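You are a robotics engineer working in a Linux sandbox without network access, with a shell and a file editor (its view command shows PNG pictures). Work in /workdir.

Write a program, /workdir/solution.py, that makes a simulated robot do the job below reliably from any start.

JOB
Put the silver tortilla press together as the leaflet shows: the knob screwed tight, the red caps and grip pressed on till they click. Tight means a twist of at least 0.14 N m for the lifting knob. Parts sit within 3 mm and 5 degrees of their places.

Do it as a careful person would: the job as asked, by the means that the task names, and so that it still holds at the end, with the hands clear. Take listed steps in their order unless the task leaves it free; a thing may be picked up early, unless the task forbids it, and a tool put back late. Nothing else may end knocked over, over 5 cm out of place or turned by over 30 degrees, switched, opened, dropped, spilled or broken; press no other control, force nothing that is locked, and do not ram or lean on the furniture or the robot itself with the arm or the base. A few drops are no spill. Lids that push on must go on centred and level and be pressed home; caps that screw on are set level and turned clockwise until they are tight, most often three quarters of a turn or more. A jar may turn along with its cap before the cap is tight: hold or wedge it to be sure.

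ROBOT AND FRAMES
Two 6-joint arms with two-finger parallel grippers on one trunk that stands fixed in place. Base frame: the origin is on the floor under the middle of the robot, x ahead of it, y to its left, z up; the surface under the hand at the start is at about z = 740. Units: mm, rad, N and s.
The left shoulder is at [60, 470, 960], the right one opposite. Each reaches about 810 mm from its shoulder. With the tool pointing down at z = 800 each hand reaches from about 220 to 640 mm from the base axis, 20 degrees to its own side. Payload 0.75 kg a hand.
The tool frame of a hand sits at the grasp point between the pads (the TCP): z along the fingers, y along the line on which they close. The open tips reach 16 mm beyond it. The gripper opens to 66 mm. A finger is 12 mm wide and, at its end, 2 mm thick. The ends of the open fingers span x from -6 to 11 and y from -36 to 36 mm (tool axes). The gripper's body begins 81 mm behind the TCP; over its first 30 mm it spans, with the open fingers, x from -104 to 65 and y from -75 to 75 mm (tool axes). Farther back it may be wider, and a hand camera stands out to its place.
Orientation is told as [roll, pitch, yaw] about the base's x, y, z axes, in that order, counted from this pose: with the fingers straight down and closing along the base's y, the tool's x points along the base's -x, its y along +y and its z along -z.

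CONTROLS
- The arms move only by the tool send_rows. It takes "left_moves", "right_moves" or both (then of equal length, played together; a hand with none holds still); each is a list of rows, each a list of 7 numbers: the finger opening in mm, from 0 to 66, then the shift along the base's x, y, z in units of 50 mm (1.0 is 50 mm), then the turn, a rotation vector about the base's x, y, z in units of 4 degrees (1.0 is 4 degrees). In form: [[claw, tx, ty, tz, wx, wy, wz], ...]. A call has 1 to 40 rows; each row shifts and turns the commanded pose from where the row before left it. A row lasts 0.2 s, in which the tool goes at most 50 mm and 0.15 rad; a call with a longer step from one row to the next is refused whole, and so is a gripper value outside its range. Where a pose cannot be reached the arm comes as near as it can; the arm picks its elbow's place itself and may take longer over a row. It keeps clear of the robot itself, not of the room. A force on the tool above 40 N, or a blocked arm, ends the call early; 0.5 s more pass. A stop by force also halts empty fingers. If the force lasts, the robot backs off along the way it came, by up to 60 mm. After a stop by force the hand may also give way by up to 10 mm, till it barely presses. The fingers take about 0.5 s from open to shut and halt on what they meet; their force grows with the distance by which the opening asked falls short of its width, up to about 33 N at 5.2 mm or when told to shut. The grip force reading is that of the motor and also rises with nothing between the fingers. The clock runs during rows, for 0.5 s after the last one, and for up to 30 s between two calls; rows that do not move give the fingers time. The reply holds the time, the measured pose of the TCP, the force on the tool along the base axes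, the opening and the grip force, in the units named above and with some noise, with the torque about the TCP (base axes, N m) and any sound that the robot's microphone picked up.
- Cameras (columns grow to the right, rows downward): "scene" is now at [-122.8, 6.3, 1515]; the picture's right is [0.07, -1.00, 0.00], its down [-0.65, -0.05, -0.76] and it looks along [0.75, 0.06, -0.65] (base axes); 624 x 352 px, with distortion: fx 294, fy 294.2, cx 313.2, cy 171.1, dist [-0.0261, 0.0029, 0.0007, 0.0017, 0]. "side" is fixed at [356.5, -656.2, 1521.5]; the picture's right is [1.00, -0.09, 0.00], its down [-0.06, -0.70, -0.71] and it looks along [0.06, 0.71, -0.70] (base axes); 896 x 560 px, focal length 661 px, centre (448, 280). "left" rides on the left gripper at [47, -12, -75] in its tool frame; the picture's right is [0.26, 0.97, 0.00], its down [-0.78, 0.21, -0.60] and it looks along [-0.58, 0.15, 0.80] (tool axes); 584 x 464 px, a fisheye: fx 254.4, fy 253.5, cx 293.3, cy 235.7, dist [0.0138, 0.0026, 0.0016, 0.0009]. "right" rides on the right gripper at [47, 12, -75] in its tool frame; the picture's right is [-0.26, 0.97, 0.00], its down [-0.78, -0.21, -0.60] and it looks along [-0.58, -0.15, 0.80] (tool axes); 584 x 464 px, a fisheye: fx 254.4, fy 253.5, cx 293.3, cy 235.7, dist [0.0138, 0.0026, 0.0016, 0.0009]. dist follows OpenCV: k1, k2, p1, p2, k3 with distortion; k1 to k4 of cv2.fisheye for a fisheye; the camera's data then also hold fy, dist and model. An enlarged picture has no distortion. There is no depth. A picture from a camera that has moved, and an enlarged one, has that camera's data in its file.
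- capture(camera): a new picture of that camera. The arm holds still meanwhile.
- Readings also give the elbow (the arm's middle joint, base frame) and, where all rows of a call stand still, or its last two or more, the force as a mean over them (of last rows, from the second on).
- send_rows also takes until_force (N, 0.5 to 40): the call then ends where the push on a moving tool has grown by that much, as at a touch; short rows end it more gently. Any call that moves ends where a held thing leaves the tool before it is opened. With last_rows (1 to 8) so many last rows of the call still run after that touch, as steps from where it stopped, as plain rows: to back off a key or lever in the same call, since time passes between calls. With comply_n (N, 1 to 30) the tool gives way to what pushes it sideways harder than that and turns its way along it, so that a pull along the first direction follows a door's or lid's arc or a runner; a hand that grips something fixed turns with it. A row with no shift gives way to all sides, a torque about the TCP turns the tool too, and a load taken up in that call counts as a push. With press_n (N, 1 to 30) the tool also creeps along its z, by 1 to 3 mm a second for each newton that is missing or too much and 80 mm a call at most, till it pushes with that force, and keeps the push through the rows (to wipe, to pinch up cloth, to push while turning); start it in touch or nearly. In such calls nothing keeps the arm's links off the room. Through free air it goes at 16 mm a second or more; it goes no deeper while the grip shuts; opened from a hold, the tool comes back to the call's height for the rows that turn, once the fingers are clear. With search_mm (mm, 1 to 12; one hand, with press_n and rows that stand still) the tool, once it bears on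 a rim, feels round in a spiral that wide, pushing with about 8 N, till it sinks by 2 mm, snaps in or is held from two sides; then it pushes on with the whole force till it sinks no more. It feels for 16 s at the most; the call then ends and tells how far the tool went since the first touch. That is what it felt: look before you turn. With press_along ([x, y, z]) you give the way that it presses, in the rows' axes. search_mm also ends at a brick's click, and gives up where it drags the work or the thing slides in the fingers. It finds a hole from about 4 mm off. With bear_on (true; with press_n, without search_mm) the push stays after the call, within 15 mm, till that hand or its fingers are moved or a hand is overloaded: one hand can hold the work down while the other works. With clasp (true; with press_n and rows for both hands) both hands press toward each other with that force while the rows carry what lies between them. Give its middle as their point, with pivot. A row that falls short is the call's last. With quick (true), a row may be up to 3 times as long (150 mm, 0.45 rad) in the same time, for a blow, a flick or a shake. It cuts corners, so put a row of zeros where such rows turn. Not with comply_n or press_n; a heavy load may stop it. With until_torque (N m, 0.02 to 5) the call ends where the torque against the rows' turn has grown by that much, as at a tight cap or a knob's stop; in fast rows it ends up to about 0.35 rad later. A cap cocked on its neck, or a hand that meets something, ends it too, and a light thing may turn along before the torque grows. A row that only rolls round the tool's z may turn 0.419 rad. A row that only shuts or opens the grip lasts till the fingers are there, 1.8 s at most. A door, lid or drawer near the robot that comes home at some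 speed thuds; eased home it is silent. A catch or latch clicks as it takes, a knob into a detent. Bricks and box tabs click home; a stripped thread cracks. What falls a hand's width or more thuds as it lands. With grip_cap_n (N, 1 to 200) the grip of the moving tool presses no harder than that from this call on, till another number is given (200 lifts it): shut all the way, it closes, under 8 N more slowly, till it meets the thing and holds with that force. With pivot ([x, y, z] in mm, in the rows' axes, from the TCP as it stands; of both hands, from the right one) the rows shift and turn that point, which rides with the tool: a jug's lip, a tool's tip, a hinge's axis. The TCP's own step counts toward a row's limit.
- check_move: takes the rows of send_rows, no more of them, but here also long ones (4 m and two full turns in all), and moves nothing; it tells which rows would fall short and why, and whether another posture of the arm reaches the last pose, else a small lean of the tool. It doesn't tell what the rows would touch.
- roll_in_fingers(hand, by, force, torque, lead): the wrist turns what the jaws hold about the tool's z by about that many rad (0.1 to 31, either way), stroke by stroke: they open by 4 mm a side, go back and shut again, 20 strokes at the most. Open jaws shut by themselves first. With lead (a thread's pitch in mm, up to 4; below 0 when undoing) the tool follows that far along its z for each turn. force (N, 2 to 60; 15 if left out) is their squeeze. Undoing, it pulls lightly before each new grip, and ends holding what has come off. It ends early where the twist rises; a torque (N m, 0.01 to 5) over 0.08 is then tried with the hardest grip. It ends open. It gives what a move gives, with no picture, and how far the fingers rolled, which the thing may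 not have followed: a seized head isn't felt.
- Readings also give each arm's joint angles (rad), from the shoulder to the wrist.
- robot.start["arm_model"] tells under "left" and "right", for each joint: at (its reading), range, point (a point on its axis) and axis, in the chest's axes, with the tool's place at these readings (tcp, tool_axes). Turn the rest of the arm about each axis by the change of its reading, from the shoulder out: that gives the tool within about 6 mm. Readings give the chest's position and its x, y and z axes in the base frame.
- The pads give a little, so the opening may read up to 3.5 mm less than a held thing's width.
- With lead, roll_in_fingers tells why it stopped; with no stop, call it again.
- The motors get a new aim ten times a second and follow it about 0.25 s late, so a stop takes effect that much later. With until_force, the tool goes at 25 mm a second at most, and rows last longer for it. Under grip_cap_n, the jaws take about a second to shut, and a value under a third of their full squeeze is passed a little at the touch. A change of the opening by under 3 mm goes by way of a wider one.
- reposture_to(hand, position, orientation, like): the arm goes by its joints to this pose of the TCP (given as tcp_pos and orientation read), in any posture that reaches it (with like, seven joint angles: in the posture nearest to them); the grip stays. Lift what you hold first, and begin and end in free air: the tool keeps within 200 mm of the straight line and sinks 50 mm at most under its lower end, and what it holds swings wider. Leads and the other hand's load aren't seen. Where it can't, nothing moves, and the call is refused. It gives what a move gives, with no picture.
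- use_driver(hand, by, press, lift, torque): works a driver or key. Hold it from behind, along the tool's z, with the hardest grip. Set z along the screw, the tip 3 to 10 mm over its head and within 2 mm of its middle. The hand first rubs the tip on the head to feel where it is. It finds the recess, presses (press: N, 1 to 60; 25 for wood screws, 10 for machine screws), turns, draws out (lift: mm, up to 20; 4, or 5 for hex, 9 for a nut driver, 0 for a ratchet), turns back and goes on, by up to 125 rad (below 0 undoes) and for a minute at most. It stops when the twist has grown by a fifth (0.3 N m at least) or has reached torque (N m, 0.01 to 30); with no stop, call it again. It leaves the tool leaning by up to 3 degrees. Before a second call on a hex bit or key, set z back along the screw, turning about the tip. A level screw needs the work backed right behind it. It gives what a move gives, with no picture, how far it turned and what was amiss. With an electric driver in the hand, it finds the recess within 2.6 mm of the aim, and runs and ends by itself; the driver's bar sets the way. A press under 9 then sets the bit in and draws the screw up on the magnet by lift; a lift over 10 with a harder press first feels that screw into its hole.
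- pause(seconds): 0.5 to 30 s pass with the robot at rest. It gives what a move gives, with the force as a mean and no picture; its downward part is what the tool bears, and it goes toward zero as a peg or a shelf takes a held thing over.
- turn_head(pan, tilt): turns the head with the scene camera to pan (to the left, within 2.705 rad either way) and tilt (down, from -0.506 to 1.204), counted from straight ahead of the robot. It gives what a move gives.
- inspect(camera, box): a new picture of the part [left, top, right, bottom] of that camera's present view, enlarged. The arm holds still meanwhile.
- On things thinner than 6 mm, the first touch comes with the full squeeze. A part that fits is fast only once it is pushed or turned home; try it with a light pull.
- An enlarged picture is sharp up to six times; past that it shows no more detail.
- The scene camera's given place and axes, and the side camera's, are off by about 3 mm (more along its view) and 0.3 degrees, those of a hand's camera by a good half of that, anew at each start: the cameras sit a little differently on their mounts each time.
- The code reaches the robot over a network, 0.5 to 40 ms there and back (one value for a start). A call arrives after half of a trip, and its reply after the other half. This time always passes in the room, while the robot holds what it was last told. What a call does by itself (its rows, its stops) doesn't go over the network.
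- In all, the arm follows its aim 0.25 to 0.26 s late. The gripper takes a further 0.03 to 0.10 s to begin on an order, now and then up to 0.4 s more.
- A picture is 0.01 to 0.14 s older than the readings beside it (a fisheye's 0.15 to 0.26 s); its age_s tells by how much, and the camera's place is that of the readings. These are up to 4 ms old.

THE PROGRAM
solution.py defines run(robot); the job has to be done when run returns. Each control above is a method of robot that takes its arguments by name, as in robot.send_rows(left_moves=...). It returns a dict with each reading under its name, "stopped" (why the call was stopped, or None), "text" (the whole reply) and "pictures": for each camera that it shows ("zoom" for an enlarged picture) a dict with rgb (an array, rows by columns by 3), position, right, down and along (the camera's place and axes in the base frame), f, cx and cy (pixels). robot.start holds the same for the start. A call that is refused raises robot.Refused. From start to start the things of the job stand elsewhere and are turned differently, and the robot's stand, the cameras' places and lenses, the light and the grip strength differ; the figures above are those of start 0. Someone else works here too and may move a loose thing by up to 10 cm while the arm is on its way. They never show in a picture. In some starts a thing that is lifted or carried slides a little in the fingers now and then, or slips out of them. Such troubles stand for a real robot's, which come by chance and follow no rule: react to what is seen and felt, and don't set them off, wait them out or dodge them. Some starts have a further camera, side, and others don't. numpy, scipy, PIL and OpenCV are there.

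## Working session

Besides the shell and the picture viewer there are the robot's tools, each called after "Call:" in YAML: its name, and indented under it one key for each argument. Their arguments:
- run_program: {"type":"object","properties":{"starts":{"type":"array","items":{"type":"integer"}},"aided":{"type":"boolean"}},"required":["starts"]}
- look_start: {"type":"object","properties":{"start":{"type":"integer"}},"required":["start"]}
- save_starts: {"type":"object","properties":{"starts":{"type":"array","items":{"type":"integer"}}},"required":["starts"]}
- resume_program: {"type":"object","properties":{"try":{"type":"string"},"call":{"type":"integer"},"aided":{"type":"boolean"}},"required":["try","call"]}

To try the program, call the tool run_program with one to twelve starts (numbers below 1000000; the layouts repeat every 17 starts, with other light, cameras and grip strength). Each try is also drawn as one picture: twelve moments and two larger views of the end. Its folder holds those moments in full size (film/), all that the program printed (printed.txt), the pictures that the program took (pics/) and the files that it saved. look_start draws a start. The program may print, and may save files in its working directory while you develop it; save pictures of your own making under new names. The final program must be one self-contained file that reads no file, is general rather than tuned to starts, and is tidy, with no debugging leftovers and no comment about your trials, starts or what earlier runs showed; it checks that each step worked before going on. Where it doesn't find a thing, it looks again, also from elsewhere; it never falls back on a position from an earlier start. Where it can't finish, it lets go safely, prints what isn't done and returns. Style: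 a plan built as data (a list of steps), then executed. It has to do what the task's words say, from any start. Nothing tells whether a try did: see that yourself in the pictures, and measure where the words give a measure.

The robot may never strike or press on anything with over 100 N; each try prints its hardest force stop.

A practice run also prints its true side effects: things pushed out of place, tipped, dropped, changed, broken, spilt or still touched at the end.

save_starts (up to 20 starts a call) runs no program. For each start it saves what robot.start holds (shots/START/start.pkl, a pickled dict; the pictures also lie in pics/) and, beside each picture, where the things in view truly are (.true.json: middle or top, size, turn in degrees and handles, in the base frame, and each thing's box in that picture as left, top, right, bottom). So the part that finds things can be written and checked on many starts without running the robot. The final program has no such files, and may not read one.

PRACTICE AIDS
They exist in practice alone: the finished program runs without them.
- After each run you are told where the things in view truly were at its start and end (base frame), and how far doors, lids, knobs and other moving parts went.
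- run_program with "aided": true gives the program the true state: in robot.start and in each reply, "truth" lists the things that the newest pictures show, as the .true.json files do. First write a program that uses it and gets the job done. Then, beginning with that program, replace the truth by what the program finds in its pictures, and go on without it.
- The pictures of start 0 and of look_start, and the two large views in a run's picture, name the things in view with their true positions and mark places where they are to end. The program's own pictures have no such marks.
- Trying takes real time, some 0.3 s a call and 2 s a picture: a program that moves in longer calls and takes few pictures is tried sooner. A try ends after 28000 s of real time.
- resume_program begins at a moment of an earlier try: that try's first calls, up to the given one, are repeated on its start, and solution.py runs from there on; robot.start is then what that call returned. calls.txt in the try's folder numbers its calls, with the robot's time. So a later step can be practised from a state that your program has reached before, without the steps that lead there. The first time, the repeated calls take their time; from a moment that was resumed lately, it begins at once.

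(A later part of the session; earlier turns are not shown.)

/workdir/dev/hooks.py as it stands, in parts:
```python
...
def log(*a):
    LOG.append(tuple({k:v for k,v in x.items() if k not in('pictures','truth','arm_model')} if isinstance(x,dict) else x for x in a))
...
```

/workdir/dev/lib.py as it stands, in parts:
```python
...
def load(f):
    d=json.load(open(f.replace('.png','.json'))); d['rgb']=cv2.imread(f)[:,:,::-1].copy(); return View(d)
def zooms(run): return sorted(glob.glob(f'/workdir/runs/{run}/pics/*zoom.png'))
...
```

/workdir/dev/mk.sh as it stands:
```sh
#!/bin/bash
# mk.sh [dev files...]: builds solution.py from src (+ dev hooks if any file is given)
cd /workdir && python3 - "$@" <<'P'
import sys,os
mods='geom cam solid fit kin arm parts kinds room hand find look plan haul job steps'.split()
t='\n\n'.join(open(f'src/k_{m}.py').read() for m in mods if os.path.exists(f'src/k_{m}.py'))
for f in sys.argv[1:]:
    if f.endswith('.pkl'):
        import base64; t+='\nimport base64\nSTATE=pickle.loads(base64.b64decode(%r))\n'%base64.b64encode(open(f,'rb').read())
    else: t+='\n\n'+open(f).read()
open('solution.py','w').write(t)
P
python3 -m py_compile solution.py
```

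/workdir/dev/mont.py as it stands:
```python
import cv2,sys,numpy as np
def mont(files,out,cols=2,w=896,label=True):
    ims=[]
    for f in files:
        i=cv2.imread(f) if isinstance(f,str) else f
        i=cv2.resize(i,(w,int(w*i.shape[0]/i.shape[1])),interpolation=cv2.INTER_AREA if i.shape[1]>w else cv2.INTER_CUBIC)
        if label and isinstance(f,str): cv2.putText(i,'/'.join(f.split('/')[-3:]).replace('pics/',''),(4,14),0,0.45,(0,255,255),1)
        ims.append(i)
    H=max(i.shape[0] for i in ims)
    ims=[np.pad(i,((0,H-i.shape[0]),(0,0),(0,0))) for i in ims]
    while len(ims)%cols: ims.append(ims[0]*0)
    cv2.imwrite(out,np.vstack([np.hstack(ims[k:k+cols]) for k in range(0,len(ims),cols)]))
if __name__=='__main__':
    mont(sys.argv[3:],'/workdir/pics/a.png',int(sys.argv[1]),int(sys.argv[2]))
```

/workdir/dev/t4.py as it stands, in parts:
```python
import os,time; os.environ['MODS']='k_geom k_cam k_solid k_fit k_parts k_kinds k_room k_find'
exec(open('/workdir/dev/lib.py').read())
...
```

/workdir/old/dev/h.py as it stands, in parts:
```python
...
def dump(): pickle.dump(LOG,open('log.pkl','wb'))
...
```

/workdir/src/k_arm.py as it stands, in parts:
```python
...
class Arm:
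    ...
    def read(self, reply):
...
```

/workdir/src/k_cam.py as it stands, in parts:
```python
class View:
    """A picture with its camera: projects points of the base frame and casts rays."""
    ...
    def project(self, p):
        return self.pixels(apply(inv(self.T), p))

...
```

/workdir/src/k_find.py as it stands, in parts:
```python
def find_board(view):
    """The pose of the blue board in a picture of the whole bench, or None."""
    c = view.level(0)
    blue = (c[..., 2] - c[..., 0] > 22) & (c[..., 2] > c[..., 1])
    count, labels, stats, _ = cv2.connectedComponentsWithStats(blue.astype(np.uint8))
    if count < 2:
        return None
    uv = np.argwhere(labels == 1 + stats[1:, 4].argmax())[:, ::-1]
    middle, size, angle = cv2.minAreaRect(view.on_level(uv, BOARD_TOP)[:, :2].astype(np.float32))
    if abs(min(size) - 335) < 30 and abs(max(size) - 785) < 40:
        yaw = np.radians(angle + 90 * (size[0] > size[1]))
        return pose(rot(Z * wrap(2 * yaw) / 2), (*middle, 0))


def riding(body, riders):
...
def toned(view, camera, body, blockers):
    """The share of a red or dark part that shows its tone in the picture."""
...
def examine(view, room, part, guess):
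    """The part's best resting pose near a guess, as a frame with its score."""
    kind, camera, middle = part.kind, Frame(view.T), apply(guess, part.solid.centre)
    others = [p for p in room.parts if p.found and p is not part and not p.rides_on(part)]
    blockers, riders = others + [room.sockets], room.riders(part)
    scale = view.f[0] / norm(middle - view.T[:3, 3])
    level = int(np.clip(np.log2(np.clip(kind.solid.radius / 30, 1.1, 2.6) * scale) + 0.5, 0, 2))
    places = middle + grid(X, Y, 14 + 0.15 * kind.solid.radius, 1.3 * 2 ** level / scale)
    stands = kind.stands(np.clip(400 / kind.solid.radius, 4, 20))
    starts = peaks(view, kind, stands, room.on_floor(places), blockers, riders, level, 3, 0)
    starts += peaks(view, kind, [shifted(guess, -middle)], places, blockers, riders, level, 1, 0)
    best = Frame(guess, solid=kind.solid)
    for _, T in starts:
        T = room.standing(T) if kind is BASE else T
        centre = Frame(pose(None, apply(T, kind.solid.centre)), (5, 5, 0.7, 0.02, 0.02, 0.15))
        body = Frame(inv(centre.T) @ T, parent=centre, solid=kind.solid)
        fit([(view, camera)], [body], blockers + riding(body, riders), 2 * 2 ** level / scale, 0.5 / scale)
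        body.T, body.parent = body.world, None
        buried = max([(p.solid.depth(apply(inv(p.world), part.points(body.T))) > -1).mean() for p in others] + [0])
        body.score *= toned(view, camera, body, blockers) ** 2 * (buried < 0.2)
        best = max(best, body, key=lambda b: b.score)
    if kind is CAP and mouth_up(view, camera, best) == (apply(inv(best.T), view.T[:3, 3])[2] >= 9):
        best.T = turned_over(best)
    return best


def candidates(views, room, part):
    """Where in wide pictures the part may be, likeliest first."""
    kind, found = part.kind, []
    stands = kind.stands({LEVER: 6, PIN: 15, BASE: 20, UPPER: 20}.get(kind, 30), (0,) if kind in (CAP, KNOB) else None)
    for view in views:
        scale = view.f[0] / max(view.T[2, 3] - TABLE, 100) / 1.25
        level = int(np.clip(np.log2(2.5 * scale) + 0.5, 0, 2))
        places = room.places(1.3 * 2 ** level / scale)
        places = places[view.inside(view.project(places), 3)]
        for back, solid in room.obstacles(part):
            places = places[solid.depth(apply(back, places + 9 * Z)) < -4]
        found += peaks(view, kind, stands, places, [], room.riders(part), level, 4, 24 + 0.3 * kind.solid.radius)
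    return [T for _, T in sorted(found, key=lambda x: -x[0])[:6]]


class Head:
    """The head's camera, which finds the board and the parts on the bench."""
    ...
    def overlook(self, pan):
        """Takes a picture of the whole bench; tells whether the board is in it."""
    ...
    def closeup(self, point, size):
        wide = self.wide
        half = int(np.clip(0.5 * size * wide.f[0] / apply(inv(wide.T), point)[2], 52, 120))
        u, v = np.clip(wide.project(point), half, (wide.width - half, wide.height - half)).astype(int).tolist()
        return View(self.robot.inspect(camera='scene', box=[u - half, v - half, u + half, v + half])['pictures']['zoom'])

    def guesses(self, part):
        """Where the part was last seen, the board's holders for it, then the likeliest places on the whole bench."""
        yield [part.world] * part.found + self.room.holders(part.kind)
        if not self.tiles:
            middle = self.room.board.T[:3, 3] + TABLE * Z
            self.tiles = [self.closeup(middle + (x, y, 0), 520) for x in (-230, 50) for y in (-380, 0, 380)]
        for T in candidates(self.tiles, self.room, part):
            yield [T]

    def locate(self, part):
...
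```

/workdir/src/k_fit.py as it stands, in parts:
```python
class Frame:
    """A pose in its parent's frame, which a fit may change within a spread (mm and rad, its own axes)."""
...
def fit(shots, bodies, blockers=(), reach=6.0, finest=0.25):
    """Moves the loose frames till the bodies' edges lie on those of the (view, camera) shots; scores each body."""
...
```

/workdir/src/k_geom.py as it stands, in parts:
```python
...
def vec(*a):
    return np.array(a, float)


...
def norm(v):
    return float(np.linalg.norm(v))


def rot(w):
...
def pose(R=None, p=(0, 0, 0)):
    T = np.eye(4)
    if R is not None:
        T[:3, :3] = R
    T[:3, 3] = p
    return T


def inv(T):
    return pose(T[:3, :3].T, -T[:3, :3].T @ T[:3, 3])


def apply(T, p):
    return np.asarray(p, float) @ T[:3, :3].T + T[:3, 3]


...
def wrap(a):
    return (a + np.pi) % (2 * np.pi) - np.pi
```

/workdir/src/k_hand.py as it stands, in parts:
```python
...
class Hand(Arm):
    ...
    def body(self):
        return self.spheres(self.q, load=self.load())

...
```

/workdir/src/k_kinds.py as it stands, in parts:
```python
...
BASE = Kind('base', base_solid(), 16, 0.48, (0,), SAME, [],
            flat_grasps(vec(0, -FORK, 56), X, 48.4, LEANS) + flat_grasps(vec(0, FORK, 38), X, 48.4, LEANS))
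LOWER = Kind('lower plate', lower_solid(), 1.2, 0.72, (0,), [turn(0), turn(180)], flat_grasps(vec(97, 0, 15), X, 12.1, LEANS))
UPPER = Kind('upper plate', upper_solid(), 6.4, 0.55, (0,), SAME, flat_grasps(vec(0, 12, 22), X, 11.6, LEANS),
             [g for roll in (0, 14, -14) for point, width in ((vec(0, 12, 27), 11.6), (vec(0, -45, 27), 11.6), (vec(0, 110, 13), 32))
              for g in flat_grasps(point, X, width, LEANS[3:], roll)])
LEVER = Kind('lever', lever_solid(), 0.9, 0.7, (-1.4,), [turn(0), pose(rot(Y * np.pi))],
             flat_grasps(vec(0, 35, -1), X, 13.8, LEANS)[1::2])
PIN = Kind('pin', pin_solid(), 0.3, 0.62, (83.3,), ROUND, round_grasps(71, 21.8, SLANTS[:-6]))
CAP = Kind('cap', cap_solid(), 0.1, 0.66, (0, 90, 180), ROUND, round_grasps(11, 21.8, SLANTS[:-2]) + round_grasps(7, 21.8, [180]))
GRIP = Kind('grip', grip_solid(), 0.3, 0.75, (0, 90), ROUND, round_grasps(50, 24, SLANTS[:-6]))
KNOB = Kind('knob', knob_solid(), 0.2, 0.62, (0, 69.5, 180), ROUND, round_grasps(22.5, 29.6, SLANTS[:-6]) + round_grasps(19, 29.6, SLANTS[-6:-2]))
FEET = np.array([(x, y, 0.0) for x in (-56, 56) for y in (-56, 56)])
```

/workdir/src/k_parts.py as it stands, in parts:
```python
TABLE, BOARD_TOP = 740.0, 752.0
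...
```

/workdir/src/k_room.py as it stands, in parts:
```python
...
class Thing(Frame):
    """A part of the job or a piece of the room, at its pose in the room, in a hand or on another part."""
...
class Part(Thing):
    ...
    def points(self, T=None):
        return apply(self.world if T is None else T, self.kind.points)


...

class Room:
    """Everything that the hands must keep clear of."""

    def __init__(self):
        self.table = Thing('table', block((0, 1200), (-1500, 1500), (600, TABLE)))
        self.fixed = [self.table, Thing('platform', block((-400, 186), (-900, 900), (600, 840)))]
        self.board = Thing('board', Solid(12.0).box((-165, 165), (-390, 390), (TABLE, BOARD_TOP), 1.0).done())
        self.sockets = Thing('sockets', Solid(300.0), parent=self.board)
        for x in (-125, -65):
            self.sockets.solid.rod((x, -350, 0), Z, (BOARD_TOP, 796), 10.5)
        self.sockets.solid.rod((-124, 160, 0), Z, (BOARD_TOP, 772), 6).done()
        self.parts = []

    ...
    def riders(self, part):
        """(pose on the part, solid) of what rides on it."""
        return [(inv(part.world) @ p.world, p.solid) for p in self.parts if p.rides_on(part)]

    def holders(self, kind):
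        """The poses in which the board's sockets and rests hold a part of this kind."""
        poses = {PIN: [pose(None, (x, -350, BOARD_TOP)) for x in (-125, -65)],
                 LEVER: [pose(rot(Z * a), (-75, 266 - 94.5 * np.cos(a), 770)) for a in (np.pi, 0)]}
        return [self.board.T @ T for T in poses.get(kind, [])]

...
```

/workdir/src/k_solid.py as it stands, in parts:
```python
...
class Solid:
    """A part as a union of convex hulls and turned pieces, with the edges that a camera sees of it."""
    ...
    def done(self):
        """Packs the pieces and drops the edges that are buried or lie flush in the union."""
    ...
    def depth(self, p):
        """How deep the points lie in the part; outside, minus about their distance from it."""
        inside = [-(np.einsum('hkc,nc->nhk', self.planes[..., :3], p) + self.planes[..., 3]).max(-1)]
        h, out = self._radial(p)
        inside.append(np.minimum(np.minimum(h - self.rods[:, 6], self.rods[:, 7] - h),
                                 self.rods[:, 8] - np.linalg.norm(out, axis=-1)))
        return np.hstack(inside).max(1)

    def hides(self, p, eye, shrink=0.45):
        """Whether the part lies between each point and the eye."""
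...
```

Call:
run_program:
  starts: [9,10,11,12,13,14,15,16]
  aided: true

```text
start 9: the program ran to its end; ended at 74 s after 36 calls; force stops 0; side effects: none; picture: runs/039_start9/film.png
truly, at the start (base frame, mm): press base middle [572.0, 210.0, 798.0], turned -90.0 degrees; lower press plate middle [647.0, 507.0, 766.0], turned 92.0 degrees; upper press plate middle [588.0, -5.0, 772.0], turned -90.0 degrees; press lever middle [497.0, 476.0, 770.0], turned -180.0 degrees; pivot pin middle [447.0, -140.0, 792.0], turned -90.0 degrees; pivot pin middle [507.0, -140.0, 792.0], turned -90.0 degrees; pin cap middle [394.0, -181.0, 749.0], turned 134.0 degrees; pin cap middle [375.0, -33.0, 749.0], turned 74.0 degrees; lever grip middle [366.0, 131.0, 779.0], turned -29.0 degrees; lifting knob middle [339.0, -127.0, 753.0], turned -104.0 degrees; red salsa jar middle [452.0, -285.0, 776.0], turned -100.0 degrees; blue parts board middle [572.0, 210.0, 768.0], turned -90.0 degrees; green salsa jar middle [472.0, -375.0, 776.0], turned -98.0 degrees; masa flour box middle [492.0, -480.0, 777.0], turned -7.0 degrees
truly, at the end (base frame, mm): press base middle [572.0, 210.0, 798.0], turned -90.0 degrees; lower press plate middle [647.0, 507.0, 766.0], turned 92.0 degrees; upper press plate middle [588.0, -5.0, 772.0], turned -90.0 degrees; press lever middle [497.0, 476.0, 770.0], turned -180.0 degrees; pivot pin middle [447.0, -140.0, 792.0], turned -90.0 degrees; pivot pin middle [507.0, -140.0, 792.0], turned -90.0 degrees; pin cap middle [394.0, -181.0, 749.0], turned 134.0 degrees; pin cap middle [375.0, -33.0, 749.0], turned 74.0 degrees; lever grip middle [366.0, 131.0, 779.0], turned -29.0 degrees; lifting knob middle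 [339.0, -127.0, 753.0], turned -104.0 degrees; brown carton left wall middle [297.0, -565.0, 748.0], turned to 2.0 degrees (shut 90.0, open 0.0); brown carton left bottom flap middle [212.0, -565.0, 748.0], turned to 0.0 degrees (shut 90.0, open 0.0); brown carton left top flap middle [382.0, -565.0, 748.0], turned to 0.0 degrees (shut 90.0, open 0.0); brown carton front bottom flap middle [208.0, -595.0, 742.0], turned to 0.0 degrees (shut 90.0, open 0.0); green salsa jar middle [472.0, -375.0, 776.0], turned -98.0 degrees; masa flour box middle [492.0, -480.0, 777.0], turned -7.0 degrees
truly, parts that move: brown carton left wall turns from 90 (shut) to 0 (open) degrees: 2 at the start, 2 to 2 on the way, 2 at the end; brown carton left bottom flap turns from 90 (shut) to 0 (open) degrees: 0 at the start, 0 to 0 on the way, 0 at the end; brown carton left top flap turns from 90 (shut) to 0 (open) degrees: 0 at the start, 0 to 0 on the way, 0 at the end; brown carton front bottom flap turns from 90 (shut) to 0 (open) degrees: 0 at the start, 0 to 0 on the way, 0 at the end

start 10: the program ran to its end; ended at 42 s after 24 calls; force stops 0; side effects: none; picture: runs/039_start10/film.png
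truly, at the start (base frame, mm): press base middle [572.0, 160.0, 798.0], turned -90.0 degrees; lower press plate middle [639.0, 491.0, 766.0], turned 83.0 degrees; upper press plate middle [627.0, -112.0, 772.0], turned 2.0 degrees; press lever middle [497.0, 426.0, 770.0], turned 180.0 degrees; pivot pin middle [447.0, -190.0, 792.0], turned -90.0 degrees; pivot pin middle [507.0, -190.0, 792.0], turned -90.0 degrees; pin cap middle [363.0, -85.0, 749.0], turned -49.0 degrees; pin cap middle [581.0, -245.0, 749.0], turned -10.0 degrees; lever grip middle [375.0, 374.0, 779.0], turned -101.0 degrees; lifting knob middle [477.0, 25.0, 765.0], turned 35.0 degrees; red salsa jar middle [452.0, -335.0, 776.0], turned -100.0 degrees; blue parts board middle [572.0, 160.0, 768.0], turned -90.0 degrees; green salsa jar middle [472.0, -425.0, 776.0], turned -98.0 degrees
truly, at the end (base frame, mm): press base middle [572.0, 160.0, 798.0], turned -90.0 degrees; lower press plate middle [639.0, 491.0, 766.0], turned 83.0 degrees; upper press plate middle [627.0, -112.0, 772.0], turned 2.0 degrees; press lever middle [497.0, 426.0, 770.0], turned 180.0 degrees; pivot pin middle [447.0, -190.0, 792.0], turned -90.0 degrees; pivot pin middle [507.0, -190.0, 792.0], turned -90.0 degrees; pin cap middle [363.0, -85.0, 749.0], turned -49.0 degrees; pin cap middle [581.0, -245.0, 749.0], turned -10.0 degrees; lever grip middle [375.0, 374.0, 779.0], turned -101.0 degrees; lifting knob middle [477.0, 25.0, 765.0], turned 35.0 degrees; brown carton left wall middle [297.0, -615.0, 748.0], turned to 2.0 degrees (shut 90.0, open 0.0); green salsa jar middle [472.0, -425.0, 776.0], turned -98.0 degrees; brown carton left bottom flap middle [212.0, -615.0, 748.0], turned to 0.0 degrees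 (shut 90.0, open 0.0); red salsa jar middle [452.0, -335.0, 776.0], turned -100.0 degrees; brown carton left top flap middle [382.0, -615.0, 748.0], turned to 0.0 degrees (shut 90.0, open 0.0); masa flour box middle [492.0, -530.0, 777.0], turned -7.0 degrees
truly, parts that move: brown carton left wall turns from 90 (shut) to 0 (open) degrees: 2 at the start, 2 to 2 on the way, 2 at the end; brown carton left bottom flap turns from 90 (shut) to 0 (open) degrees: 0 at the start, 0 to 0 on the way, 0 at the end; brown carton left top flap turns from 90 (shut) to 0 (open) degrees: 0 at the start, 0 to 0 on the way, 0 at the end

start 11: the program ran to its end; ended at 41 s after 24 calls; force stops 0; side effects: none; picture: runs/039_start11/film.png
truly, at the start (base frame, mm): press base middle [623.0, 195.0, 798.0], turned 89.0 degrees; lower press plate middle [632.0, 425.0, 766.0], turned -90.0 degrees; upper press plate middle [572.0, -5.0, 772.0], turned 93.0 degrees; press lever middle [497.0, 426.0, 770.0], turned 180.0 degrees; pivot pin middle [447.0, -190.0, 792.0], turned -90.0 degrees; pivot pin middle [507.0, -190.0, 792.0], turned -90.0 degrees; pin cap middle [575.0, -262.0, 749.0], turned -85.0 degrees; pin cap middle [427.0, -81.0, 761.0], turned -162.0 degrees; lever grip middle [367.0, 55.0, 779.0], turned 99.0 degrees; lifting knob middle [427.0, 96.0, 765.0], turned -87.0 degrees; red salsa jar middle [452.0, -335.0, 776.0], turned -100.0 degrees; blue parts board middle [572.0, 160.0, 768.0], turned -90.0 degrees
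truly, at the end (base frame, mm): press base middle [623.0, 195.0, 798.0], turned 89.0 degrees; lower press plate middle [632.0, 425.0, 766.0], turned -90.0 degrees; upper press plate middle [572.0, -5.0, 772.0], turned 93.0 degrees; press lever middle [497.0, 426.0, 770.0], turned 180.0 degrees; pivot pin middle [447.0, -190.0, 792.0], turned -90.0 degrees; pivot pin middle [507.0, -190.0, 792.0], turned -90.0 degrees; pin cap middle [575.0, -262.0, 749.0], turned -85.0 degrees; pin cap middle [427.0, -81.0, 761.0], turned -162.0 degrees; lever grip middle [367.0, 55.0, 779.0], turned 99.0 degrees; lifting knob middle [427.0, 96.0, 765.0], turned -87.0 degrees; green salsa jar middle [472.0, -425.0, 776.0], turned -98.0 degrees; brown carton left wall middle [297.0, -615.0, 748.0], turned to 2.0 degrees (shut 90.0, open 0.0); brown carton left bottom flap middle [212.0, -615.0, 748.0], turned to 0.0 degrees (shut 90.0, open 0.0); red salsa jar middle [452.0, -335.0, 776.0], turned -100.0 degrees; brown carton left top flap middle [382.0, -615.0, 748.0], turned to 0.0 degrees (shut 90.0, open 0.0); masa flour box middle [492.0, -530.0, 777.0], turned -7.0 degrees
truly, parts that move: brown carton left wall turns from 90 (shut) to 0 (open) degrees: 2 at the start, 2 to 2 on the way, 2 at the end; brown carton left bottom flap turns from 90 (shut) to 0 (open) degrees: 0 at the start, 0 to 0 on the way, 0 at the end; brown carton left top flap turns from 90 (shut) to 0 (open) degrees: 0 at the start, 0 to 0 on the way, 0 at the end

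start 12: the program ran to its end; ended at 65 s after 36 calls; force stops 0; side effects: none; picture: runs/039_start12/film.png
truly, at the start (base frame, mm): press base middle [431.0, 103.0, 793.0], turned -104.0 degrees; lower press plate middle [615.0, 444.0, 766.0], turned 99.0 degrees; upper press plate middle [588.0, -105.0, 772.0], turned -90.0 degrees; press lever middle [497.0, 376.0, 770.0], turned -180.0 degrees; pivot pin middle [447.0, -240.0, 792.0], turned -90.0 degrees; pivot pin middle [507.0, -240.0, 792.0], turned -90.0 degrees; pin cap middle [704.0, -299.0, 749.0], turned 52.0 degrees; pin cap middle [750.0, -262.0, 749.0], turned -86.0 degrees; lever grip middle [376.0, 319.0, 779.0], turned -176.0 degrees; lifting knob middle [414.0, -167.0, 765.0], turned 78.0 degrees; blue parts board middle [572.0, 110.0, 768.0], turned -90.0 degrees; red salsa jar middle [452.0, -385.0, 776.0], turned -100.0 degrees
truly, at the end (base frame, mm): press base middle [431.0, 103.0, 793.0], turned -104.0 degrees; lower press plate middle [615.0, 444.0, 766.0], turned 99.0 degrees; upper press plate middle [588.0, -105.0, 772.0], turned -90.0 degrees; press lever middle [497.0, 376.0, 770.0], turned -180.0 degrees; pivot pin middle [447.0, -240.0, 792.0], turned -90.0 degrees; pivot pin middle [507.0, -240.0, 792.0], turned -90.0 degrees; pin cap middle [704.0, -299.0, 749.0], turned 52.0 degrees; pin cap middle [750.0, -262.0, 749.0], turned -86.0 degrees; lever grip middle [376.0, 319.0, 779.0], turned -176.0 degrees; lifting knob middle [414.0, -167.0, 765.0], turned 78.0 degrees; red salsa jar middle [452.0, -385.0, 776.0], turned -100.0 degrees; green salsa jar middle [472.0, -475.0, 776.0], turned -98.0 degrees; brown carton left wall middle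 [297.0, -665.0, 748.0], turned to 2.0 degrees (shut 90.0, open 0.0); brown carton left bottom flap middle [212.0, -665.0, 748.0], turned to 0.0 degrees (shut 90.0, open 0.0); masa flour box middle [492.0, -580.0, 777.0], turned -7.0 degrees; brown carton left top flap middle [382.0, -665.0, 748.0], turned to 0.0 degrees (shut 90.0, open 0.0)
truly, parts that move: brown carton left wall turns from 90 (shut) to 0 (open) degrees: 2 at the start, 2 to 2 on the way, 2 at the end; brown carton left bottom flap turns from 90 (shut) to 0 (open) degrees: 0 at the start, 0 to 0 on the way, 0 at the end; brown carton left top flap turns from 90 (shut) to 0 (open) degrees: 0 at the start, 0 to 0 on the way, 0 at the end

start 13: the program ran to its end; ended at 43 s after 29 calls; force stops 0; side effects: none; picture: runs/039_start13/film.png
truly, at the start (base frame, mm): press base middle [574.0, 273.0, 798.0], turned -90.0 degrees; lower press plate middle [630.0, 525.0, 766.0], turned 93.0 degrees; upper press plate middle [590.0, 58.0, 772.0], turned -90.0 degrees; press lever middle [500.0, 539.0, 770.0], turned 180.0 degrees; pivot pin middle [449.0, -77.0, 792.0], turned -90.0 degrees; pivot pin middle [509.0, -77.0, 792.0], turned -90.0 degrees; pin cap middle [659.0, -174.0, 749.0], turned -132.0 degrees; pin cap middle [444.0, -152.0, 749.0], turned -39.0 degrees; lever grip middle [370.0, 72.0, 779.0], turned 91.0 degrees; lifting knob middle [395.0, 275.0, 753.0], turned -81.0 degrees; red salsa jar middle [452.0, -235.0, 776.0], turned -100.0 degrees; green salsa jar middle [472.0, -325.0, 776.0], turned -98.0 degrees
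truly, at the end (base frame, mm): press base middle [574.0, 273.0, 798.0], turned -90.0 degrees; lower press plate middle [630.0, 525.0, 766.0], turned 93.0 degrees; upper press plate middle [590.0, 58.0, 772.0], turned -90.0 degrees; press lever middle [500.0, 539.0, 770.0], turned 180.0 degrees; pivot pin middle [449.0, -77.0, 792.0], turned -90.0 degrees; pivot pin middle [509.0, -77.0, 792.0], turned -90.0 degrees; pin cap middle [659.0, -174.0, 749.0], turned -132.0 degrees; pin cap middle [444.0, -152.0, 749.0], turned -39.0 degrees; lever grip middle [370.0, 72.0, 779.0], turned 91.0 degrees; lifting knob middle [395.0, 275.0, 753.0], turned -81.0 degrees; brown carton left wall middle [297.0, -515.0, 748.0], turned to 2.0 degrees (shut 90.0, open 0.0); brown carton left bottom flap middle [212.0, -515.0, 748.0], turned to 0.0 degrees (shut 90.0, open 0.0); brown carton middle [297.0, -545.0, 742.0], turned -90.0 degrees; brown carton front bottom flap middle [208.0, -545.0, 742.0], turned to 0.0 degrees (shut 90.0, open 0.0); brown carton left top flap middle [382.0, -515.0, 748.0], turned to 0.0 degrees (shut 90.0, open 0.0); brown carton front top flap middle [386.0, -545.0, 742.0], turned to 0.0 degrees (shut 90.0, open 0.0)
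truly, parts that move: brown carton left wall turns from 90 (shut) to 0 (open) degrees: 2 at the start, 2 to 2 on the way, 2 at the end; brown carton left bottom flap turns from 90 (shut) to 0 (open) degrees: 0 at the start, 0 to 0 on the way, 0 at the end; brown carton front bottom flap turns from 90 (shut) to 0 (open) degrees: 0 at the start, 0 to 0 on the way, 0 at the end; brown carton left top flap turns from 90 (shut) to 0 (open) degrees: 0 at the start, 0 to 0 on the way, 0 at the end; brown carton front top flap turns from 90 (shut) to 0 (open) degrees: 0 at the start, 0 to 0 on the way, 0 at the end

start 14: the program ran to its end; ended at 42 s after 24 calls; force stops 0; side effects: none; picture: runs/039_start14/film.png
truly, at the start (base frame, mm): press base middle [572.0, 71.0, 798.0], turned -90.0 degrees; lower press plate middle [631.0, 358.0, 766.0], turned 105.0 degrees; upper press plate middle [587.0, -144.0, 772.0], turned -90.0 degrees; press lever middle [497.0, 337.0, 770.0], turned 180.0 degrees; pivot pin middle [446.0, -278.0, 792.0], turned -90.0 degrees; pivot pin middle [506.0, -279.0, 792.0], turned -90.0 degrees; pin cap middle [434.0, -107.0, 761.0], turned -26.0 degrees; pin cap middle [424.0, -57.0, 761.0], turned 101.0 degrees; lever grip middle [416.0, 350.0, 791.0], turned 16.0 degrees; lifting knob middle [692.0, -329.0, 753.0], turned 151.0 degrees; blue parts board middle [572.0, 71.0, 768.0], turned -90.0 degrees; red salsa jar middle [452.0, -435.0, 776.0], turned -100.0 degrees
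truly, at the end (base frame, mm): press base middle [572.0, 71.0, 798.0], turned -90.0 degrees; lower press plate middle [631.0, 358.0, 766.0], turned 105.0 degrees; upper press plate middle [587.0, -144.0, 772.0], turned -90.0 degrees; press lever middle [497.0, 337.0, 770.0], turned 180.0 degrees; pivot pin middle [446.0, -278.0, 792.0], turned -90.0 degrees; pivot pin middle [506.0, -279.0, 792.0], turned -90.0 degrees; pin cap middle [434.0, -107.0, 761.0], turned -26.0 degrees; pin cap middle [424.0, -57.0, 761.0], turned 101.0 degrees; lever grip middle [416.0, 350.0, 791.0], turned 16.0 degrees; lifting knob middle [692.0, -329.0, 753.0], turned 151.0 degrees; red salsa jar middle [452.0, -435.0, 776.0], turned -100.0 degrees; green salsa jar middle [472.0, -525.0, 776.0], turned -98.0 degrees; masa flour box middle [492.0, -630.0, 777.0], turned -7.0 degrees; brown carton left wall middle [297.0, -715.0, 748.0], turned to 2.0 degrees (shut 90.0, open 0.0); brown carton left bottom flap middle [212.0, -715.0, 748.0], turned to 0.0 degrees (shut 90.0, open 0.0); brown carton left top flap middle [382.0, -715.0, 748.0], turned to 0.0 degrees (shut 90.0, open 0.0)
truly, parts that move: brown carton left wall turns from 90 (shut) to 0 (open) degrees: 2 at the start, 2 to 2 on the way, 2 at the end; brown carton left bottom flap turns from 90 (shut) to 0 (open) degrees: 0 at the start, 0 to 0 on the way, 0 at the end; brown carton left top flap turns from 90 (shut) to 0 (open) degrees: 0 at the start, 0 to 0 on the way, 0 at the end

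start 15: the program ran to its end; ended at 43 s after 24 calls; force stops 0; side effects: none; picture: runs/039_start15/film.png
truly, at the start (base frame, mm): press base middle [572.0, 160.0, 798.0], turned -90.0 degrees; lower press plate middle [665.0, 450.0, 766.0], turned 90.0 degrees; upper press plate middle [588.0, -55.0, 772.0], turned -90.0 degrees; press lever middle [497.0, 426.0, 770.0], turned -180.0 degrees; pivot pin middle [447.0, -190.0, 792.0], turned -90.0 degrees; pivot pin middle [507.0, -190.0, 792.0], turned -90.0 degrees; pin cap middle [423.0, -85.0, 761.0], turned -23.0 degrees; pin cap middle [723.0, -201.0, 761.0], turned -138.0 degrees; lever grip middle [378.0, 260.0, 779.0], turned 57.0 degrees; lifting knob middle [360.0, -147.0, 753.0], turned -158.0 degrees; blue parts board middle [572.0, 160.0, 768.0], turned -90.0 degrees; red salsa jar middle [452.0, -335.0, 776.0], turned -100.0 degrees
truly, at the end (base frame, mm): press base middle [572.0, 160.0, 798.0], turned -90.0 degrees; lower press plate middle [665.0, 450.0, 766.0], turned 90.0 degrees; upper press plate middle [588.0, -55.0, 772.0], turned -90.0 degrees; press lever middle [497.0, 426.0, 770.0], turned -180.0 degrees; pivot pin middle [447.0, -190.0, 792.0], turned -90.0 degrees; pivot pin middle [507.0, -190.0, 792.0], turned -90.0 degrees; pin cap middle [423.0, -85.0, 761.0], turned -23.0 degrees; pin cap middle [723.0, -201.0, 761.0], turned -138.0 degrees; lever grip middle [378.0, 260.0, 779.0], turned 57.0 degrees; lifting knob middle [360.0, -147.0, 753.0], turned -158.0 degrees; green salsa jar middle [472.0, -425.0, 776.0], turned -98.0 degrees; brown carton left wall middle [297.0, -615.0, 748.0], turned to 2.0 degrees (shut 90.0, open 0.0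); brown carton left bottom flap middle [212.0, -615.0, 748.0], turned to 0.0 degrees (shut 90.0, open 0.0); red salsa jar middle [452.0, -335.0, 776.0], turned -100.0 degrees; masa flour box middle [492.0, -530.0, 777.0], turned -7.0 degrees; brown carton left top flap middle [382.0, -615.0, 748.0], turned to 0.0 degrees (shut 90.0, open 0.0)
truly, parts that move: brown carton left wall turns from 90 (shut) to 0 (open) degrees: 2 at the start, 2 to 2 on the way, 2 at the end; brown carton left bottom flap turns from 90 (shut) to 0 (open) degrees: 0 at the start, 0 to 0 on the way, 0 at the end; brown carton left top flap turns from 90 (shut) to 0 (open) degrees: 0 at the start, 0 to 0 on the way, 0 at the end

start 16: the program ran to its end; ended at 47 s after 26 calls; force stops 0; side effects: none; picture: runs/039_start16/film.png
truly, at the start (base frame, mm): press base middle [622.0, 160.0, 798.0], turned -90.0 degrees; lower press plate middle [718.0, 509.0, 766.0], turned -112.0 degrees; upper press plate middle [638.0, -55.0, 772.0], turned -90.0 degrees; press lever middle [547.0, 426.0, 770.0], turned -180.0 degrees; pivot pin middle [497.0, -190.0, 792.0], turned -90.0 degrees; pivot pin middle [557.0, -190.0, 792.0], turned -90.0 degrees; pin cap middle [400.0, -148.0, 749.0], turned -116.0 degrees; pin cap middle [521.0, -247.0, 749.0], turned 42.0 degrees; lever grip middle [543.0, 276.0, 791.0], turned -161.0 degrees; lifting knob middle [401.0, 60.0, 753.0], turned -176.0 degrees; red salsa jar middle [502.0, -335.0, 776.0], turned -100.0 degrees; green salsa jar middle [522.0, -425.0, 776.0], turned -98.0 degrees; masa flour box middle [542.0, -530.0, 777.0], turned -7.0 degrees
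truly, at the end (base frame, mm): press base middle [622.0, 160.0, 798.0], turned -90.0 degrees; lower press plate middle [718.0, 509.0, 766.0], turned -112.0 degrees; upper press plate middle [638.0, -55.0, 772.0], turned -90.0 degrees; press lever middle [547.0, 426.0, 770.0], turned -180.0 degrees; pivot pin middle [497.0, -190.0, 792.0], turned -90.0 degrees; pivot pin middle [557.0, -190.0, 792.0], turned -90.0 degrees; pin cap middle [400.0, -148.0, 749.0], turned -116.0 degrees; pin cap middle [521.0, -247.0, 749.0], turned 42.0 degrees; lever grip middle [543.0, 276.0, 791.0], turned -161.0 degrees; lifting knob middle [401.0, 60.0, 753.0], turned -176.0 degrees; brown carton left bottom flap middle [262.0, -615.0, 748.0], turned to 0.0 degrees (shut 90.0, open 0.0); brown carton left wall middle [347.0, -615.0, 748.0], turned to 2.0 degrees (shut 90.0, open 0.0); brown carton front bottom flap middle [258.0, -645.0, 742.0], turned to 0.0 degrees (shut 90.0, open 0.0); green salsa jar middle [522.0, -425.0, 776.0], turned -98.0 degrees; brown carton middle [347.0, -645.0, 742.0], turned -90.0 degrees; red salsa jar middle [502.0, -335.0, 776.0], turned -100.0 degrees
truly, parts that move: brown carton left bottom flap turns from 90 (shut) to 0 (open) degrees: 0 at the start, 0 to 0 on the way, 0 at the end; brown carton left wall turns from 90 (shut) to 0 (open) degrees: 2 at the start, 2 to 2 on the way, 2 at the end; brown carton front bottom flap turns from 90 (shut) to 0 (open) degrees: 0 at the start, 0 to 0 on the way, 0 at the end
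```

```bash
cd /workdir; cat > dev/t5.py <<'E'
import os; os.environ['MODS']='k_geom k_cam k_solid k_fit k_parts k_kinds'
exec(open('/workdir/dev/lib.py').read())
N={'base':('press base',BASE),'lower plate':('lower press plate',LOWER),'upper plate':('upper press plate',UPPER),'lever':('press lever',LEVER),'pin':('pivot pin',PIN),'grip':('lever grip',GRIP),'cap':('pin cap',CAP),'knob':('lifting knob',KNOB)}
for s in range(17):
    B,out,tr,_,_=pickle.load(open(glob.glob(f'/workdir/runs/03[89]_start{s}/survey.pkl')[0],'rb')); o=[]
    for n,found,T,sc,dt in out:
        m=apply(T,N[n][1].solid.centre); ts=[t for t in tr if t['name']==N[n][0]]; t=min(ts,key=lambda t:norm(m-t['centre'])) if ts else None
        e=norm(m-t['centre']) if t else -1; tl=np.degrees(np.arccos(np.clip(T[2,2],-1,1)))
        o.append(f"{n[:2]}{'' if found else '!!'} {'/'.join(f'{x*100:.0f}' for x in sc)} e{e:.0f}"+(f" t{tl:.0f}" if tl>9 else ''))
    print(s,' | '.join(o))
E
python3 dev/t5.py
```

```text
0 ba 62 e3 | up 68 e4 | lo 77 e3 | le 68/65/34/35/34/47/12/39 e1 | pi 79/77 e6 | pi 66/77 e7 | gr 92 e2 | kn 65 e17 t69 | ca 86 e5 | ca 91 e5
1 ba 62 e8 | up 38/38/52/73 e8 | lo 83 e8 | le 75/73 e9 | pi 77/82 e6 | pi 78/40 e6 | gr 90 e7 | kn 64 e7 | ca 82 e6 | ca 88 e6
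2 ba 59 e5 | up 74 e5 | lo 81 e8 | le 69/67/31/34/25/43/30/42 e6 | pi 75/77 e5 | pi 74/34 e4 | gr 95 e7 | kn 79 e3 | ca 85 e4 | ca 84 e4 t180
3 ba 59 e6 | up 68 e8 | lo 78 e8 | le 67/63/29/36/28/37/36/28 e6 | pi 77/79 e9 | pi 76/33 e8 | gr 90 e5 | kn 74 e7 | ca 87 e7 | ca 69 e9 t90
4 ba 67 e11 | up 74 e10 | lo 84 e11 | le 71/70 e9 | pi 73/77 e12 | pi 73/35 e11 | gr 93 e10 | kn 68 e10 | ca 82 e11 | ca 83 e11
5 ba 67 e4 | up 74 e2 | lo 90 e4 | le 77/74 e5 | pi 81/79 e1 | pi 65/79 e1 | gr 87 e4 t90 | kn 75 e1 | ca 89 e2 | ca 86 e1
6 ba 60 e10 | up 71 e10 | lo 79 e14 | le 64/61/27/12/30/43/38/23 e11 | pi 78/77 e9 | pi 79/77 e43 t83 | gr 90 e11 | kn 47/61/62/61/46/47 e9 | ca 84 e10 | ca 84 e9
7 ba 65 e4 | up 57 e38 | lo 90 e8 | le 71/70 e6 | pi 67/81 e4 | pi 64/66 e40 t83 | gr 91 e24 | kn 60/60/60/4/60/3 e4 | ca 87 e2 | ca 81 e5
8 ba 65 e5 | up 68 e5 | lo 84 e8 | le 72/70 e6 | pi 67/79 e6 | pi 65/69 e42 t83 | gr 85 e3 t90 | kn 70 e6 | ca 75 e5 | ca 84 e5
9 ba 60 e12 | up 72 e13 | lo 79 e12 | le 69/68/36/32/31/47/40/23 e12 | pi 56/79 e10 | pi 57/38/25/29/40/41/38/28 e10 | gr 89 e10 | kn 74 e10 t180 | ca 79 e10 | ca 84 e10
10 ba 64 e8 | up 65 e7 | lo 88 e8 | le 74/72 e9 | pi 80/79 e7 | pi 21/76 e7 | gr 92 e8 | kn 76 e7 | ca 83 e7 | ca 81 e8
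11 ba 63 e5 | up 72 e5 | lo 89 e4 | le 74/72 e5 | pi 74/82 e3 | pi 72/30 e4 | gr 90 e4 | kn 75 e4 | ca 91 e5 | ca 84 e4 t180
12 ba 64 e3 | up 44/68 e4 | lo 83 e5 | le 66/65/32/43/36/47/45/40 e6 | pi 77/78 e3 | pi 78/31 e3 | gr 88 e5 | kn 69 e3 | ca 84 e3 | ca!! 0/0/0/0/42/41 e1064
13 ba 61 e3 | up 73 e2 | lo 85 e6 | le 71/69 e8 | pi 71/81 e1 | pi 70/65 e1 | gr 91 e2 | kn 61/61/4/60/60/3 e4 t69 | ca 89 e1 | ca 87 e0
14 ba 69 e9 | up 71 e10 | lo 87 e9 | le 76/74 e8 | pi 83/80 e9 | pi 26/81 e10 | gr 94 e7 | kn 62 e12 | ca 90 e8 | ca 92 e8
15 ba 62 e6 | up 72 e5 | lo 85 e10 | le 75/73 e11 | pi 79/79 e4 | pi 78/34 e5 | gr 91 e7 | kn 77 e5 | ca 88 e5 | ca 80 e18
16 ba 21/63 e10 | up 36/77 e10 | lo 81 e11 | le 72/71 e8 | pi 64/76 e9 | pi 66/41 e9 | gr 94 e9 | kn 77 e8 | ca 77 e8 | ca 74 e9
```

```bash
cd /workdir
ls runs/039_start12/pics | grep png | tr '\n' ' '; python3 dev/mont.py 3 520 runs/039_start12/pics/010_zoom.png runs/039_start12/pics/011_zoom.png runs/039_start12/pics/012_zoom.png
```

```text
000_left.png 000_right.png 000_scene.png 000_side.png 005_scene.png 006_scene.png 007_zoom.png 008_zoom.png 009_zoom.png 010_zoom.png 011_zoom.png 012_zoom.png 013_zoom.png 015_zoom.png 017_zoom.png 018_zoom.png 020_zoom.png 021_zoom.png 022_zoom.png 024_zoom.png 025_zoom.png 026_zoom.png 027_zoom.png 028_zoom.png 029_zoom.png 030_zoom.png 031_zoom.png 032_zoom.png 033_zoom.png 035_zoom.png 036_zoom.png 037_zoom.png 038_zoom.png 039_zoom.png 040_zoom.png 041_zoom.png 042_zoom.png 
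```

View /workdir/pics/a.png

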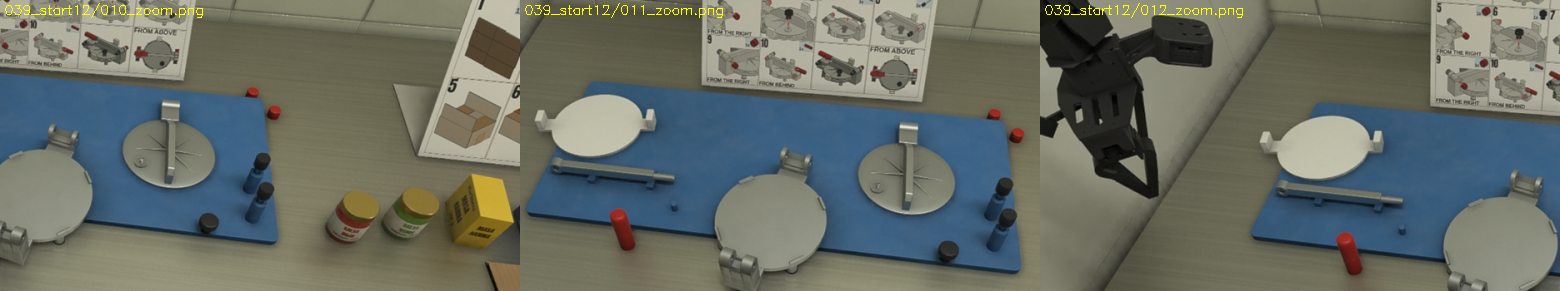

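```bash
cd /workdir; python3 - <<'E'
s=open('src/k_find.py').read()
s=s.replace('''        yaw = np.radians(angle + 90 * (size[0] > size[1]))
        return pose(rot(Z * wrap(2 * yaw) / 2), (*middle, 0))''','''        yaw = np.radians(angle + 90 * (size[0] > size[1]))
        board = Frame(pose(rot(Z * wrap(2 * yaw) / 2), (*middle, 0)), (10, 10, 0, 0, 0, 0.03), solid=BOARD)
        fit([(view, Frame(view.T))], [board], reach=8.0, finest=2.5)
        return board.T''')
s=s.replace("blockers, riders = others + [room.sockets], room.riders(part)","blockers, riders = others + [room.sockets, room.board], room.riders(part)")
s=s.replace('''    for _, T in starts:
''','''    for n, (_, T) in enumerate(starts, 1):
''')
s=s.replace('''        buried = max([(p.solid.depth(apply(inv(p.world), part.points(body.T))) > -1).mean() for p in others] + [0])
        body.score *= toned(view, camera, body, blockers) ** 2 * (buried < 0.2)
''','''        buried = max((p.solid.depth(apply(inv(p.world), part.points(body.T))) > (-1 if p in others else 3)).mean()
                     for p in others + [room.board])
        body.score *= toned(view, camera, body, blockers) ** 2 * (buried < 0.15)
        body.score += 0.15 * (n == len(starts) and holder and body.score > 0.45)
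''')
s=s.replace('''    best = Frame(guess, solid=kind.solid)
''','''    best = Frame(guess, solid=kind.solid)
    holder = any(norm(T[:3, 3] - guess[:3, 3]) < 15 for T in room.holders(kind))
''')
s=s.replace('''            places = places[solid.depth(apply(back, places + 9 * Z)) < -4]
''','''            p = apply(back, places + 15 * Z)
            places = places[(solid.depth(p) < -2.5) & ~solid.hides(p, apply(back, view.T[:3, 3]), -2.0)]
''')
s=s.replace('''    return [T for _, T in sorted(found, key=lambda x: -x[0])[:6]]
''','''    found = [T for _, T in sorted(found, key=lambda x: -x[0])]
    return [T for i, T in enumerate(found) if all(norm(apply(T - S, kind.solid.centre)) > 12 for S in found[:i])][:8]
''')
s=s.replace('''        half = int(np.clip(0.5 * size * wide.f[0] / apply(inv(wide.T), point)[2], 52, 120))
        u, v = np.clip(wide.project(point), half, (wide.width - half, wide.height - half)).astype(int).tolist()
        return View(self.robot.inspect(camera='scene', box=[u - half, v - half, u + half, v + half])['pictures']['zoom'])
''','''        whole = vec(wide.width, wide.height)
        half = whole / wide.height * np.clip(0.5 * size * wide.f[0] / apply(inv(wide.T), point)[2], 30, 120)
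        middle = np.clip(wide.project(point), half, whole - half)
        box = np.r_[middle - half, middle + half].astype(int).tolist()
        return View(self.robot.inspect(camera='scene', box=box)['pictures']['zoom'])
''')
s=s.replace("self.closeup(middle + (x, y, 0), 520) for x in (-230, 50) for y in (-380, 0, 380)","self.closeup(middle + (x, y, 0), 340) for x in (-220, 60) for y in (-370, 0, 370)")
open('src/k_find.py','w').write(s)
s=open('src/k_room.py').read()
s=s.replace("Thing('board', Solid(12.0).box((-165, 165), (-390, 390), (TABLE, BOARD_TOP), 1.0).done())","Thing('board', BOARD)")
s=s.replace("class Room:",'''class Room:''')
open('src/k_room.py','w').write(s)
s=open('src/k_kinds.py').read()
s+="BOARD = Solid(12.0).box((-165, 165), (-390, 390), (TABLE, BOARD_TOP), 1.0, 0.3).done()\n"
s=s.replace("6.4, 0.55","6.4, 0.62").replace("0.2, 0.62","0.2, 0.58")
open('src/k_kinds.py','w').write(s)
E
cat > dev/t6.py <<'E'
# offline survey on the saved zooms of runs 038/039; writes dev/lay/N.pkl
import os,time; os.environ['MODS']='k_geom k_cam k_solid k_fit k_parts k_kinds k_room k_find'
exec(open('/workdir/dev/lib.py').read())
N={'base':'press base','lower plate':'lower press plate','upper plate':'upper press plate','lever':'press lever','pin':'pivot pin','grip':'lever grip','cap':'pin cap','knob':'lifting knob'}
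class R:
    def __init__(s,r): s.r=r; s.z=[load(f) for f in zooms(r)]
    def turn_head(s,**k): pass
    def capture(s,camera):
        f=sorted(glob.glob(f'/workdir/runs/{s.r}/pics/*scene.png'))[-1]; d=json.load(open(f.replace('.png','.json'))); d['rgb']=cv2.imread(f)[:,:,::-1].copy(); return {'pictures':{'scene':d}}
def closeup(s,p,size):
    return min(s.robot.z,key=lambda z:np.abs((z.project(p)-(312,176))/(312,176)).max()+abs(np.log(max(size,330)/(352*norm(p-z.T[:3,3])/z.f[0])))*.5)
Head.closeup=closeup; ex=examine; sc=[]
def examine(*a):
    b=ex(*a); sc.append(b.score); return b
os.makedirs('/workdir/dev/lay',exist_ok=True)
for s in map(int,sys.argv[1:]):
    r=os.path.basename(glob.glob(f'/workdir/runs/03[89]_start{s}')[0]); _,_,tr,ml,mr=pickle.load(open(f'/workdir/runs/{r}/survey.pkl','rb'))
    room=Room(); room.parts=[Part(k) for k in (BASE,UPPER,LOWER,LEVER,PIN,PIN,GRIP,KNOB,CAP,CAP)]; h=Head(R(r),room); h.overlook(0); o=[]; es=[]
    for p in room.parts:
        del sc[:]; h.locate(p); ts=[t for t in tr if t['name']==N[p.name]]; t=min(ts,key=lambda t:norm(p.middle-t['centre'])); e=p.middle-t['centre']; tl=np.degrees(np.arccos(np.clip(p.T[2,2],-1,1))); es.append(e)
        o.append(f"{p.name[:2]}{'' if p.found else '!!'} {'/'.join(f'{x*100:.0f}' for x in sc)} e{norm(e):.0f}"+(f" t{tl:.0f}" if tl>9 else ''))
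    print(s,' | '.join(o),flush=True); pickle.dump((room.board.T,[(p.name,p.T) for p in room.parts],ml,mr,np.median(es,0)),open(f'/workdir/dev/lay/{s}.pkl','wb'))
E
export OMP_NUM_THREADS=1; (python3 dev/t6.py 0 1 2 3 4 5 6 7 8 > /tmp/a.txt 2>&1 &  python3 dev/t6.py 9 10 11 12 13 14 15 16 > /tmp/b.txt 2>&1; wait); cat /tmp/a.txt /tmp/b.txt
```

```text
0 ba 61 e3 | up 42/37/69 e4 | lo 77 e3 | le 82/65 e1 | pi 93/91 e6 | pi 77/91 e7 | gr 92 e2 | kn 64 e17 t69 | ca 88 e5 | ca 92 e5
1 ba 62 e8 | up 73 e8 | lo 83 e8 | le 90/73 e9 | pi 92/98 e6 | pi 92/38 e6 | gr 90 e7 | kn 63 e7 | ca 82 e6 | ca 88 e6
2 ba 60 e5 | up 56/73 e5 | lo 80 e8 | le 84/68 e6 | pi 90/92 e5 | pi 90/47 e4 | gr 93 e8 | kn 79 e3 | ca 83 e5 | ca 78 e5 t180
3 ba 59 e6 | up 42/30/33/68 e8 | lo 80 e8 | le 81/65 e6 | pi 92/94 e9 | pi 92/29 e8 | gr 90 e5 | kn 74 e7 | ca 87 e6 | ca 68 e9 t90
4 ba 67 e11 | up 45/37/73 e10 | lo 84 e11 | le 86/70 e9 | pi 89/92 e12 | pi 89/42 e11 | gr 92 e10 | kn 68 e10 | ca 82 e11 | ca 78 e11
5 ba 67 e4 | up 74 e2 | lo 90 e4 | le 92/74 e5 | pi 96/94 e1 | pi 69/94 e1 | gr 87 e4 t90 | kn 75 e1 | ca 86 e1 | ca 90 e2
6 ba 19/22/60 e10 | up 70 e10 | lo 84 e13 | le 79/63 e11 | pi 94/91 e9 | pi 68/91 e10 | gr 90 e11 | kn 72 e21 | ca 84 e10 | ca 84 e9
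7 ba 65 e4 | up 77 e4 | lo 89 e8 | le 86/70 e6 | pi 83/96 e4 | pi 83/67 e4 | gr 83 e25 | kn 60 e4 | ca 85 e3 | ca 85 e5
8 ba 65 e5 | up 66 e5 | lo 83 e8 | le 87/71 e6 | pi 75/94 e6 | pi 75/70 e5 | gr 85 e3 t90 | kn 70 e6 | ca 80 e5 | ca 77 e5
9 ba 60 e12 | up 72 e13 | lo 79 e12 | le 84/68 e12 | pi 83/92 e10 | pi 83/55 e10 | gr 90 e10 | kn 73 e10 t180 | ca 84 e10 | ca 75 e10
10 ba 64 e8 | up 65 e7 | lo 88 e9 | le 88/72 e9 | pi 96/91 e7 | pi 28/91 e7 | gr 91 e8 | kn 76 e7 | ca 82 e7 | ca 79 e7
11 ba 63 e5 | up 72 e5 | lo 89 e4 | le 89/72 e5 | pi 89/95 e3 | pi 89/33 e3 | gr 90 e4 | kn 76 e4 | ca 91 e5 | ca 85 e3 t180
12 ba 64 e3 | up 68 e4 | lo 83 e5 | le 82/66 e6 | pi 93/92 e3 | pi 34/92 e3 | gr 89 e5 | kn 67 e3 | ca 81 e3 | ca 62/62/0/0/0 e4
13 ba 60 e3 | up 73 e2 | lo 85 e6 | le 86/69 e8 | pi 86/92 e1 | pi 86/65 e1 | gr 91 e2 | kn 61 e4 t69 | ca 86 e0 | ca 89 e1
14 ba 69 e9 | up 71 e10 | lo 87 e9 | le 91/74 e8 | pi 98/96 e9 | pi 69/96 e10 | gr 94 e8 | kn 72 e12 | ca 90 e8 | ca 91 e8
15 ba 62 e6 | up 73 e5 | lo 86 e10 | le 89/72 e11 | pi 94/95 e4 | pi 94/37 e5 | gr 91 e7 | kn 77 e5 | ca 88 e5 | ca 88 e17
16 ba 63 e9 | up 77 e10 | lo 81 e11 | le 87/71 e8 | pi 82/90 e9 | pi 82/44 e9 | gr 94 e9 | kn 77 e8 | ca 85 e8 | ca 78 e9
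```

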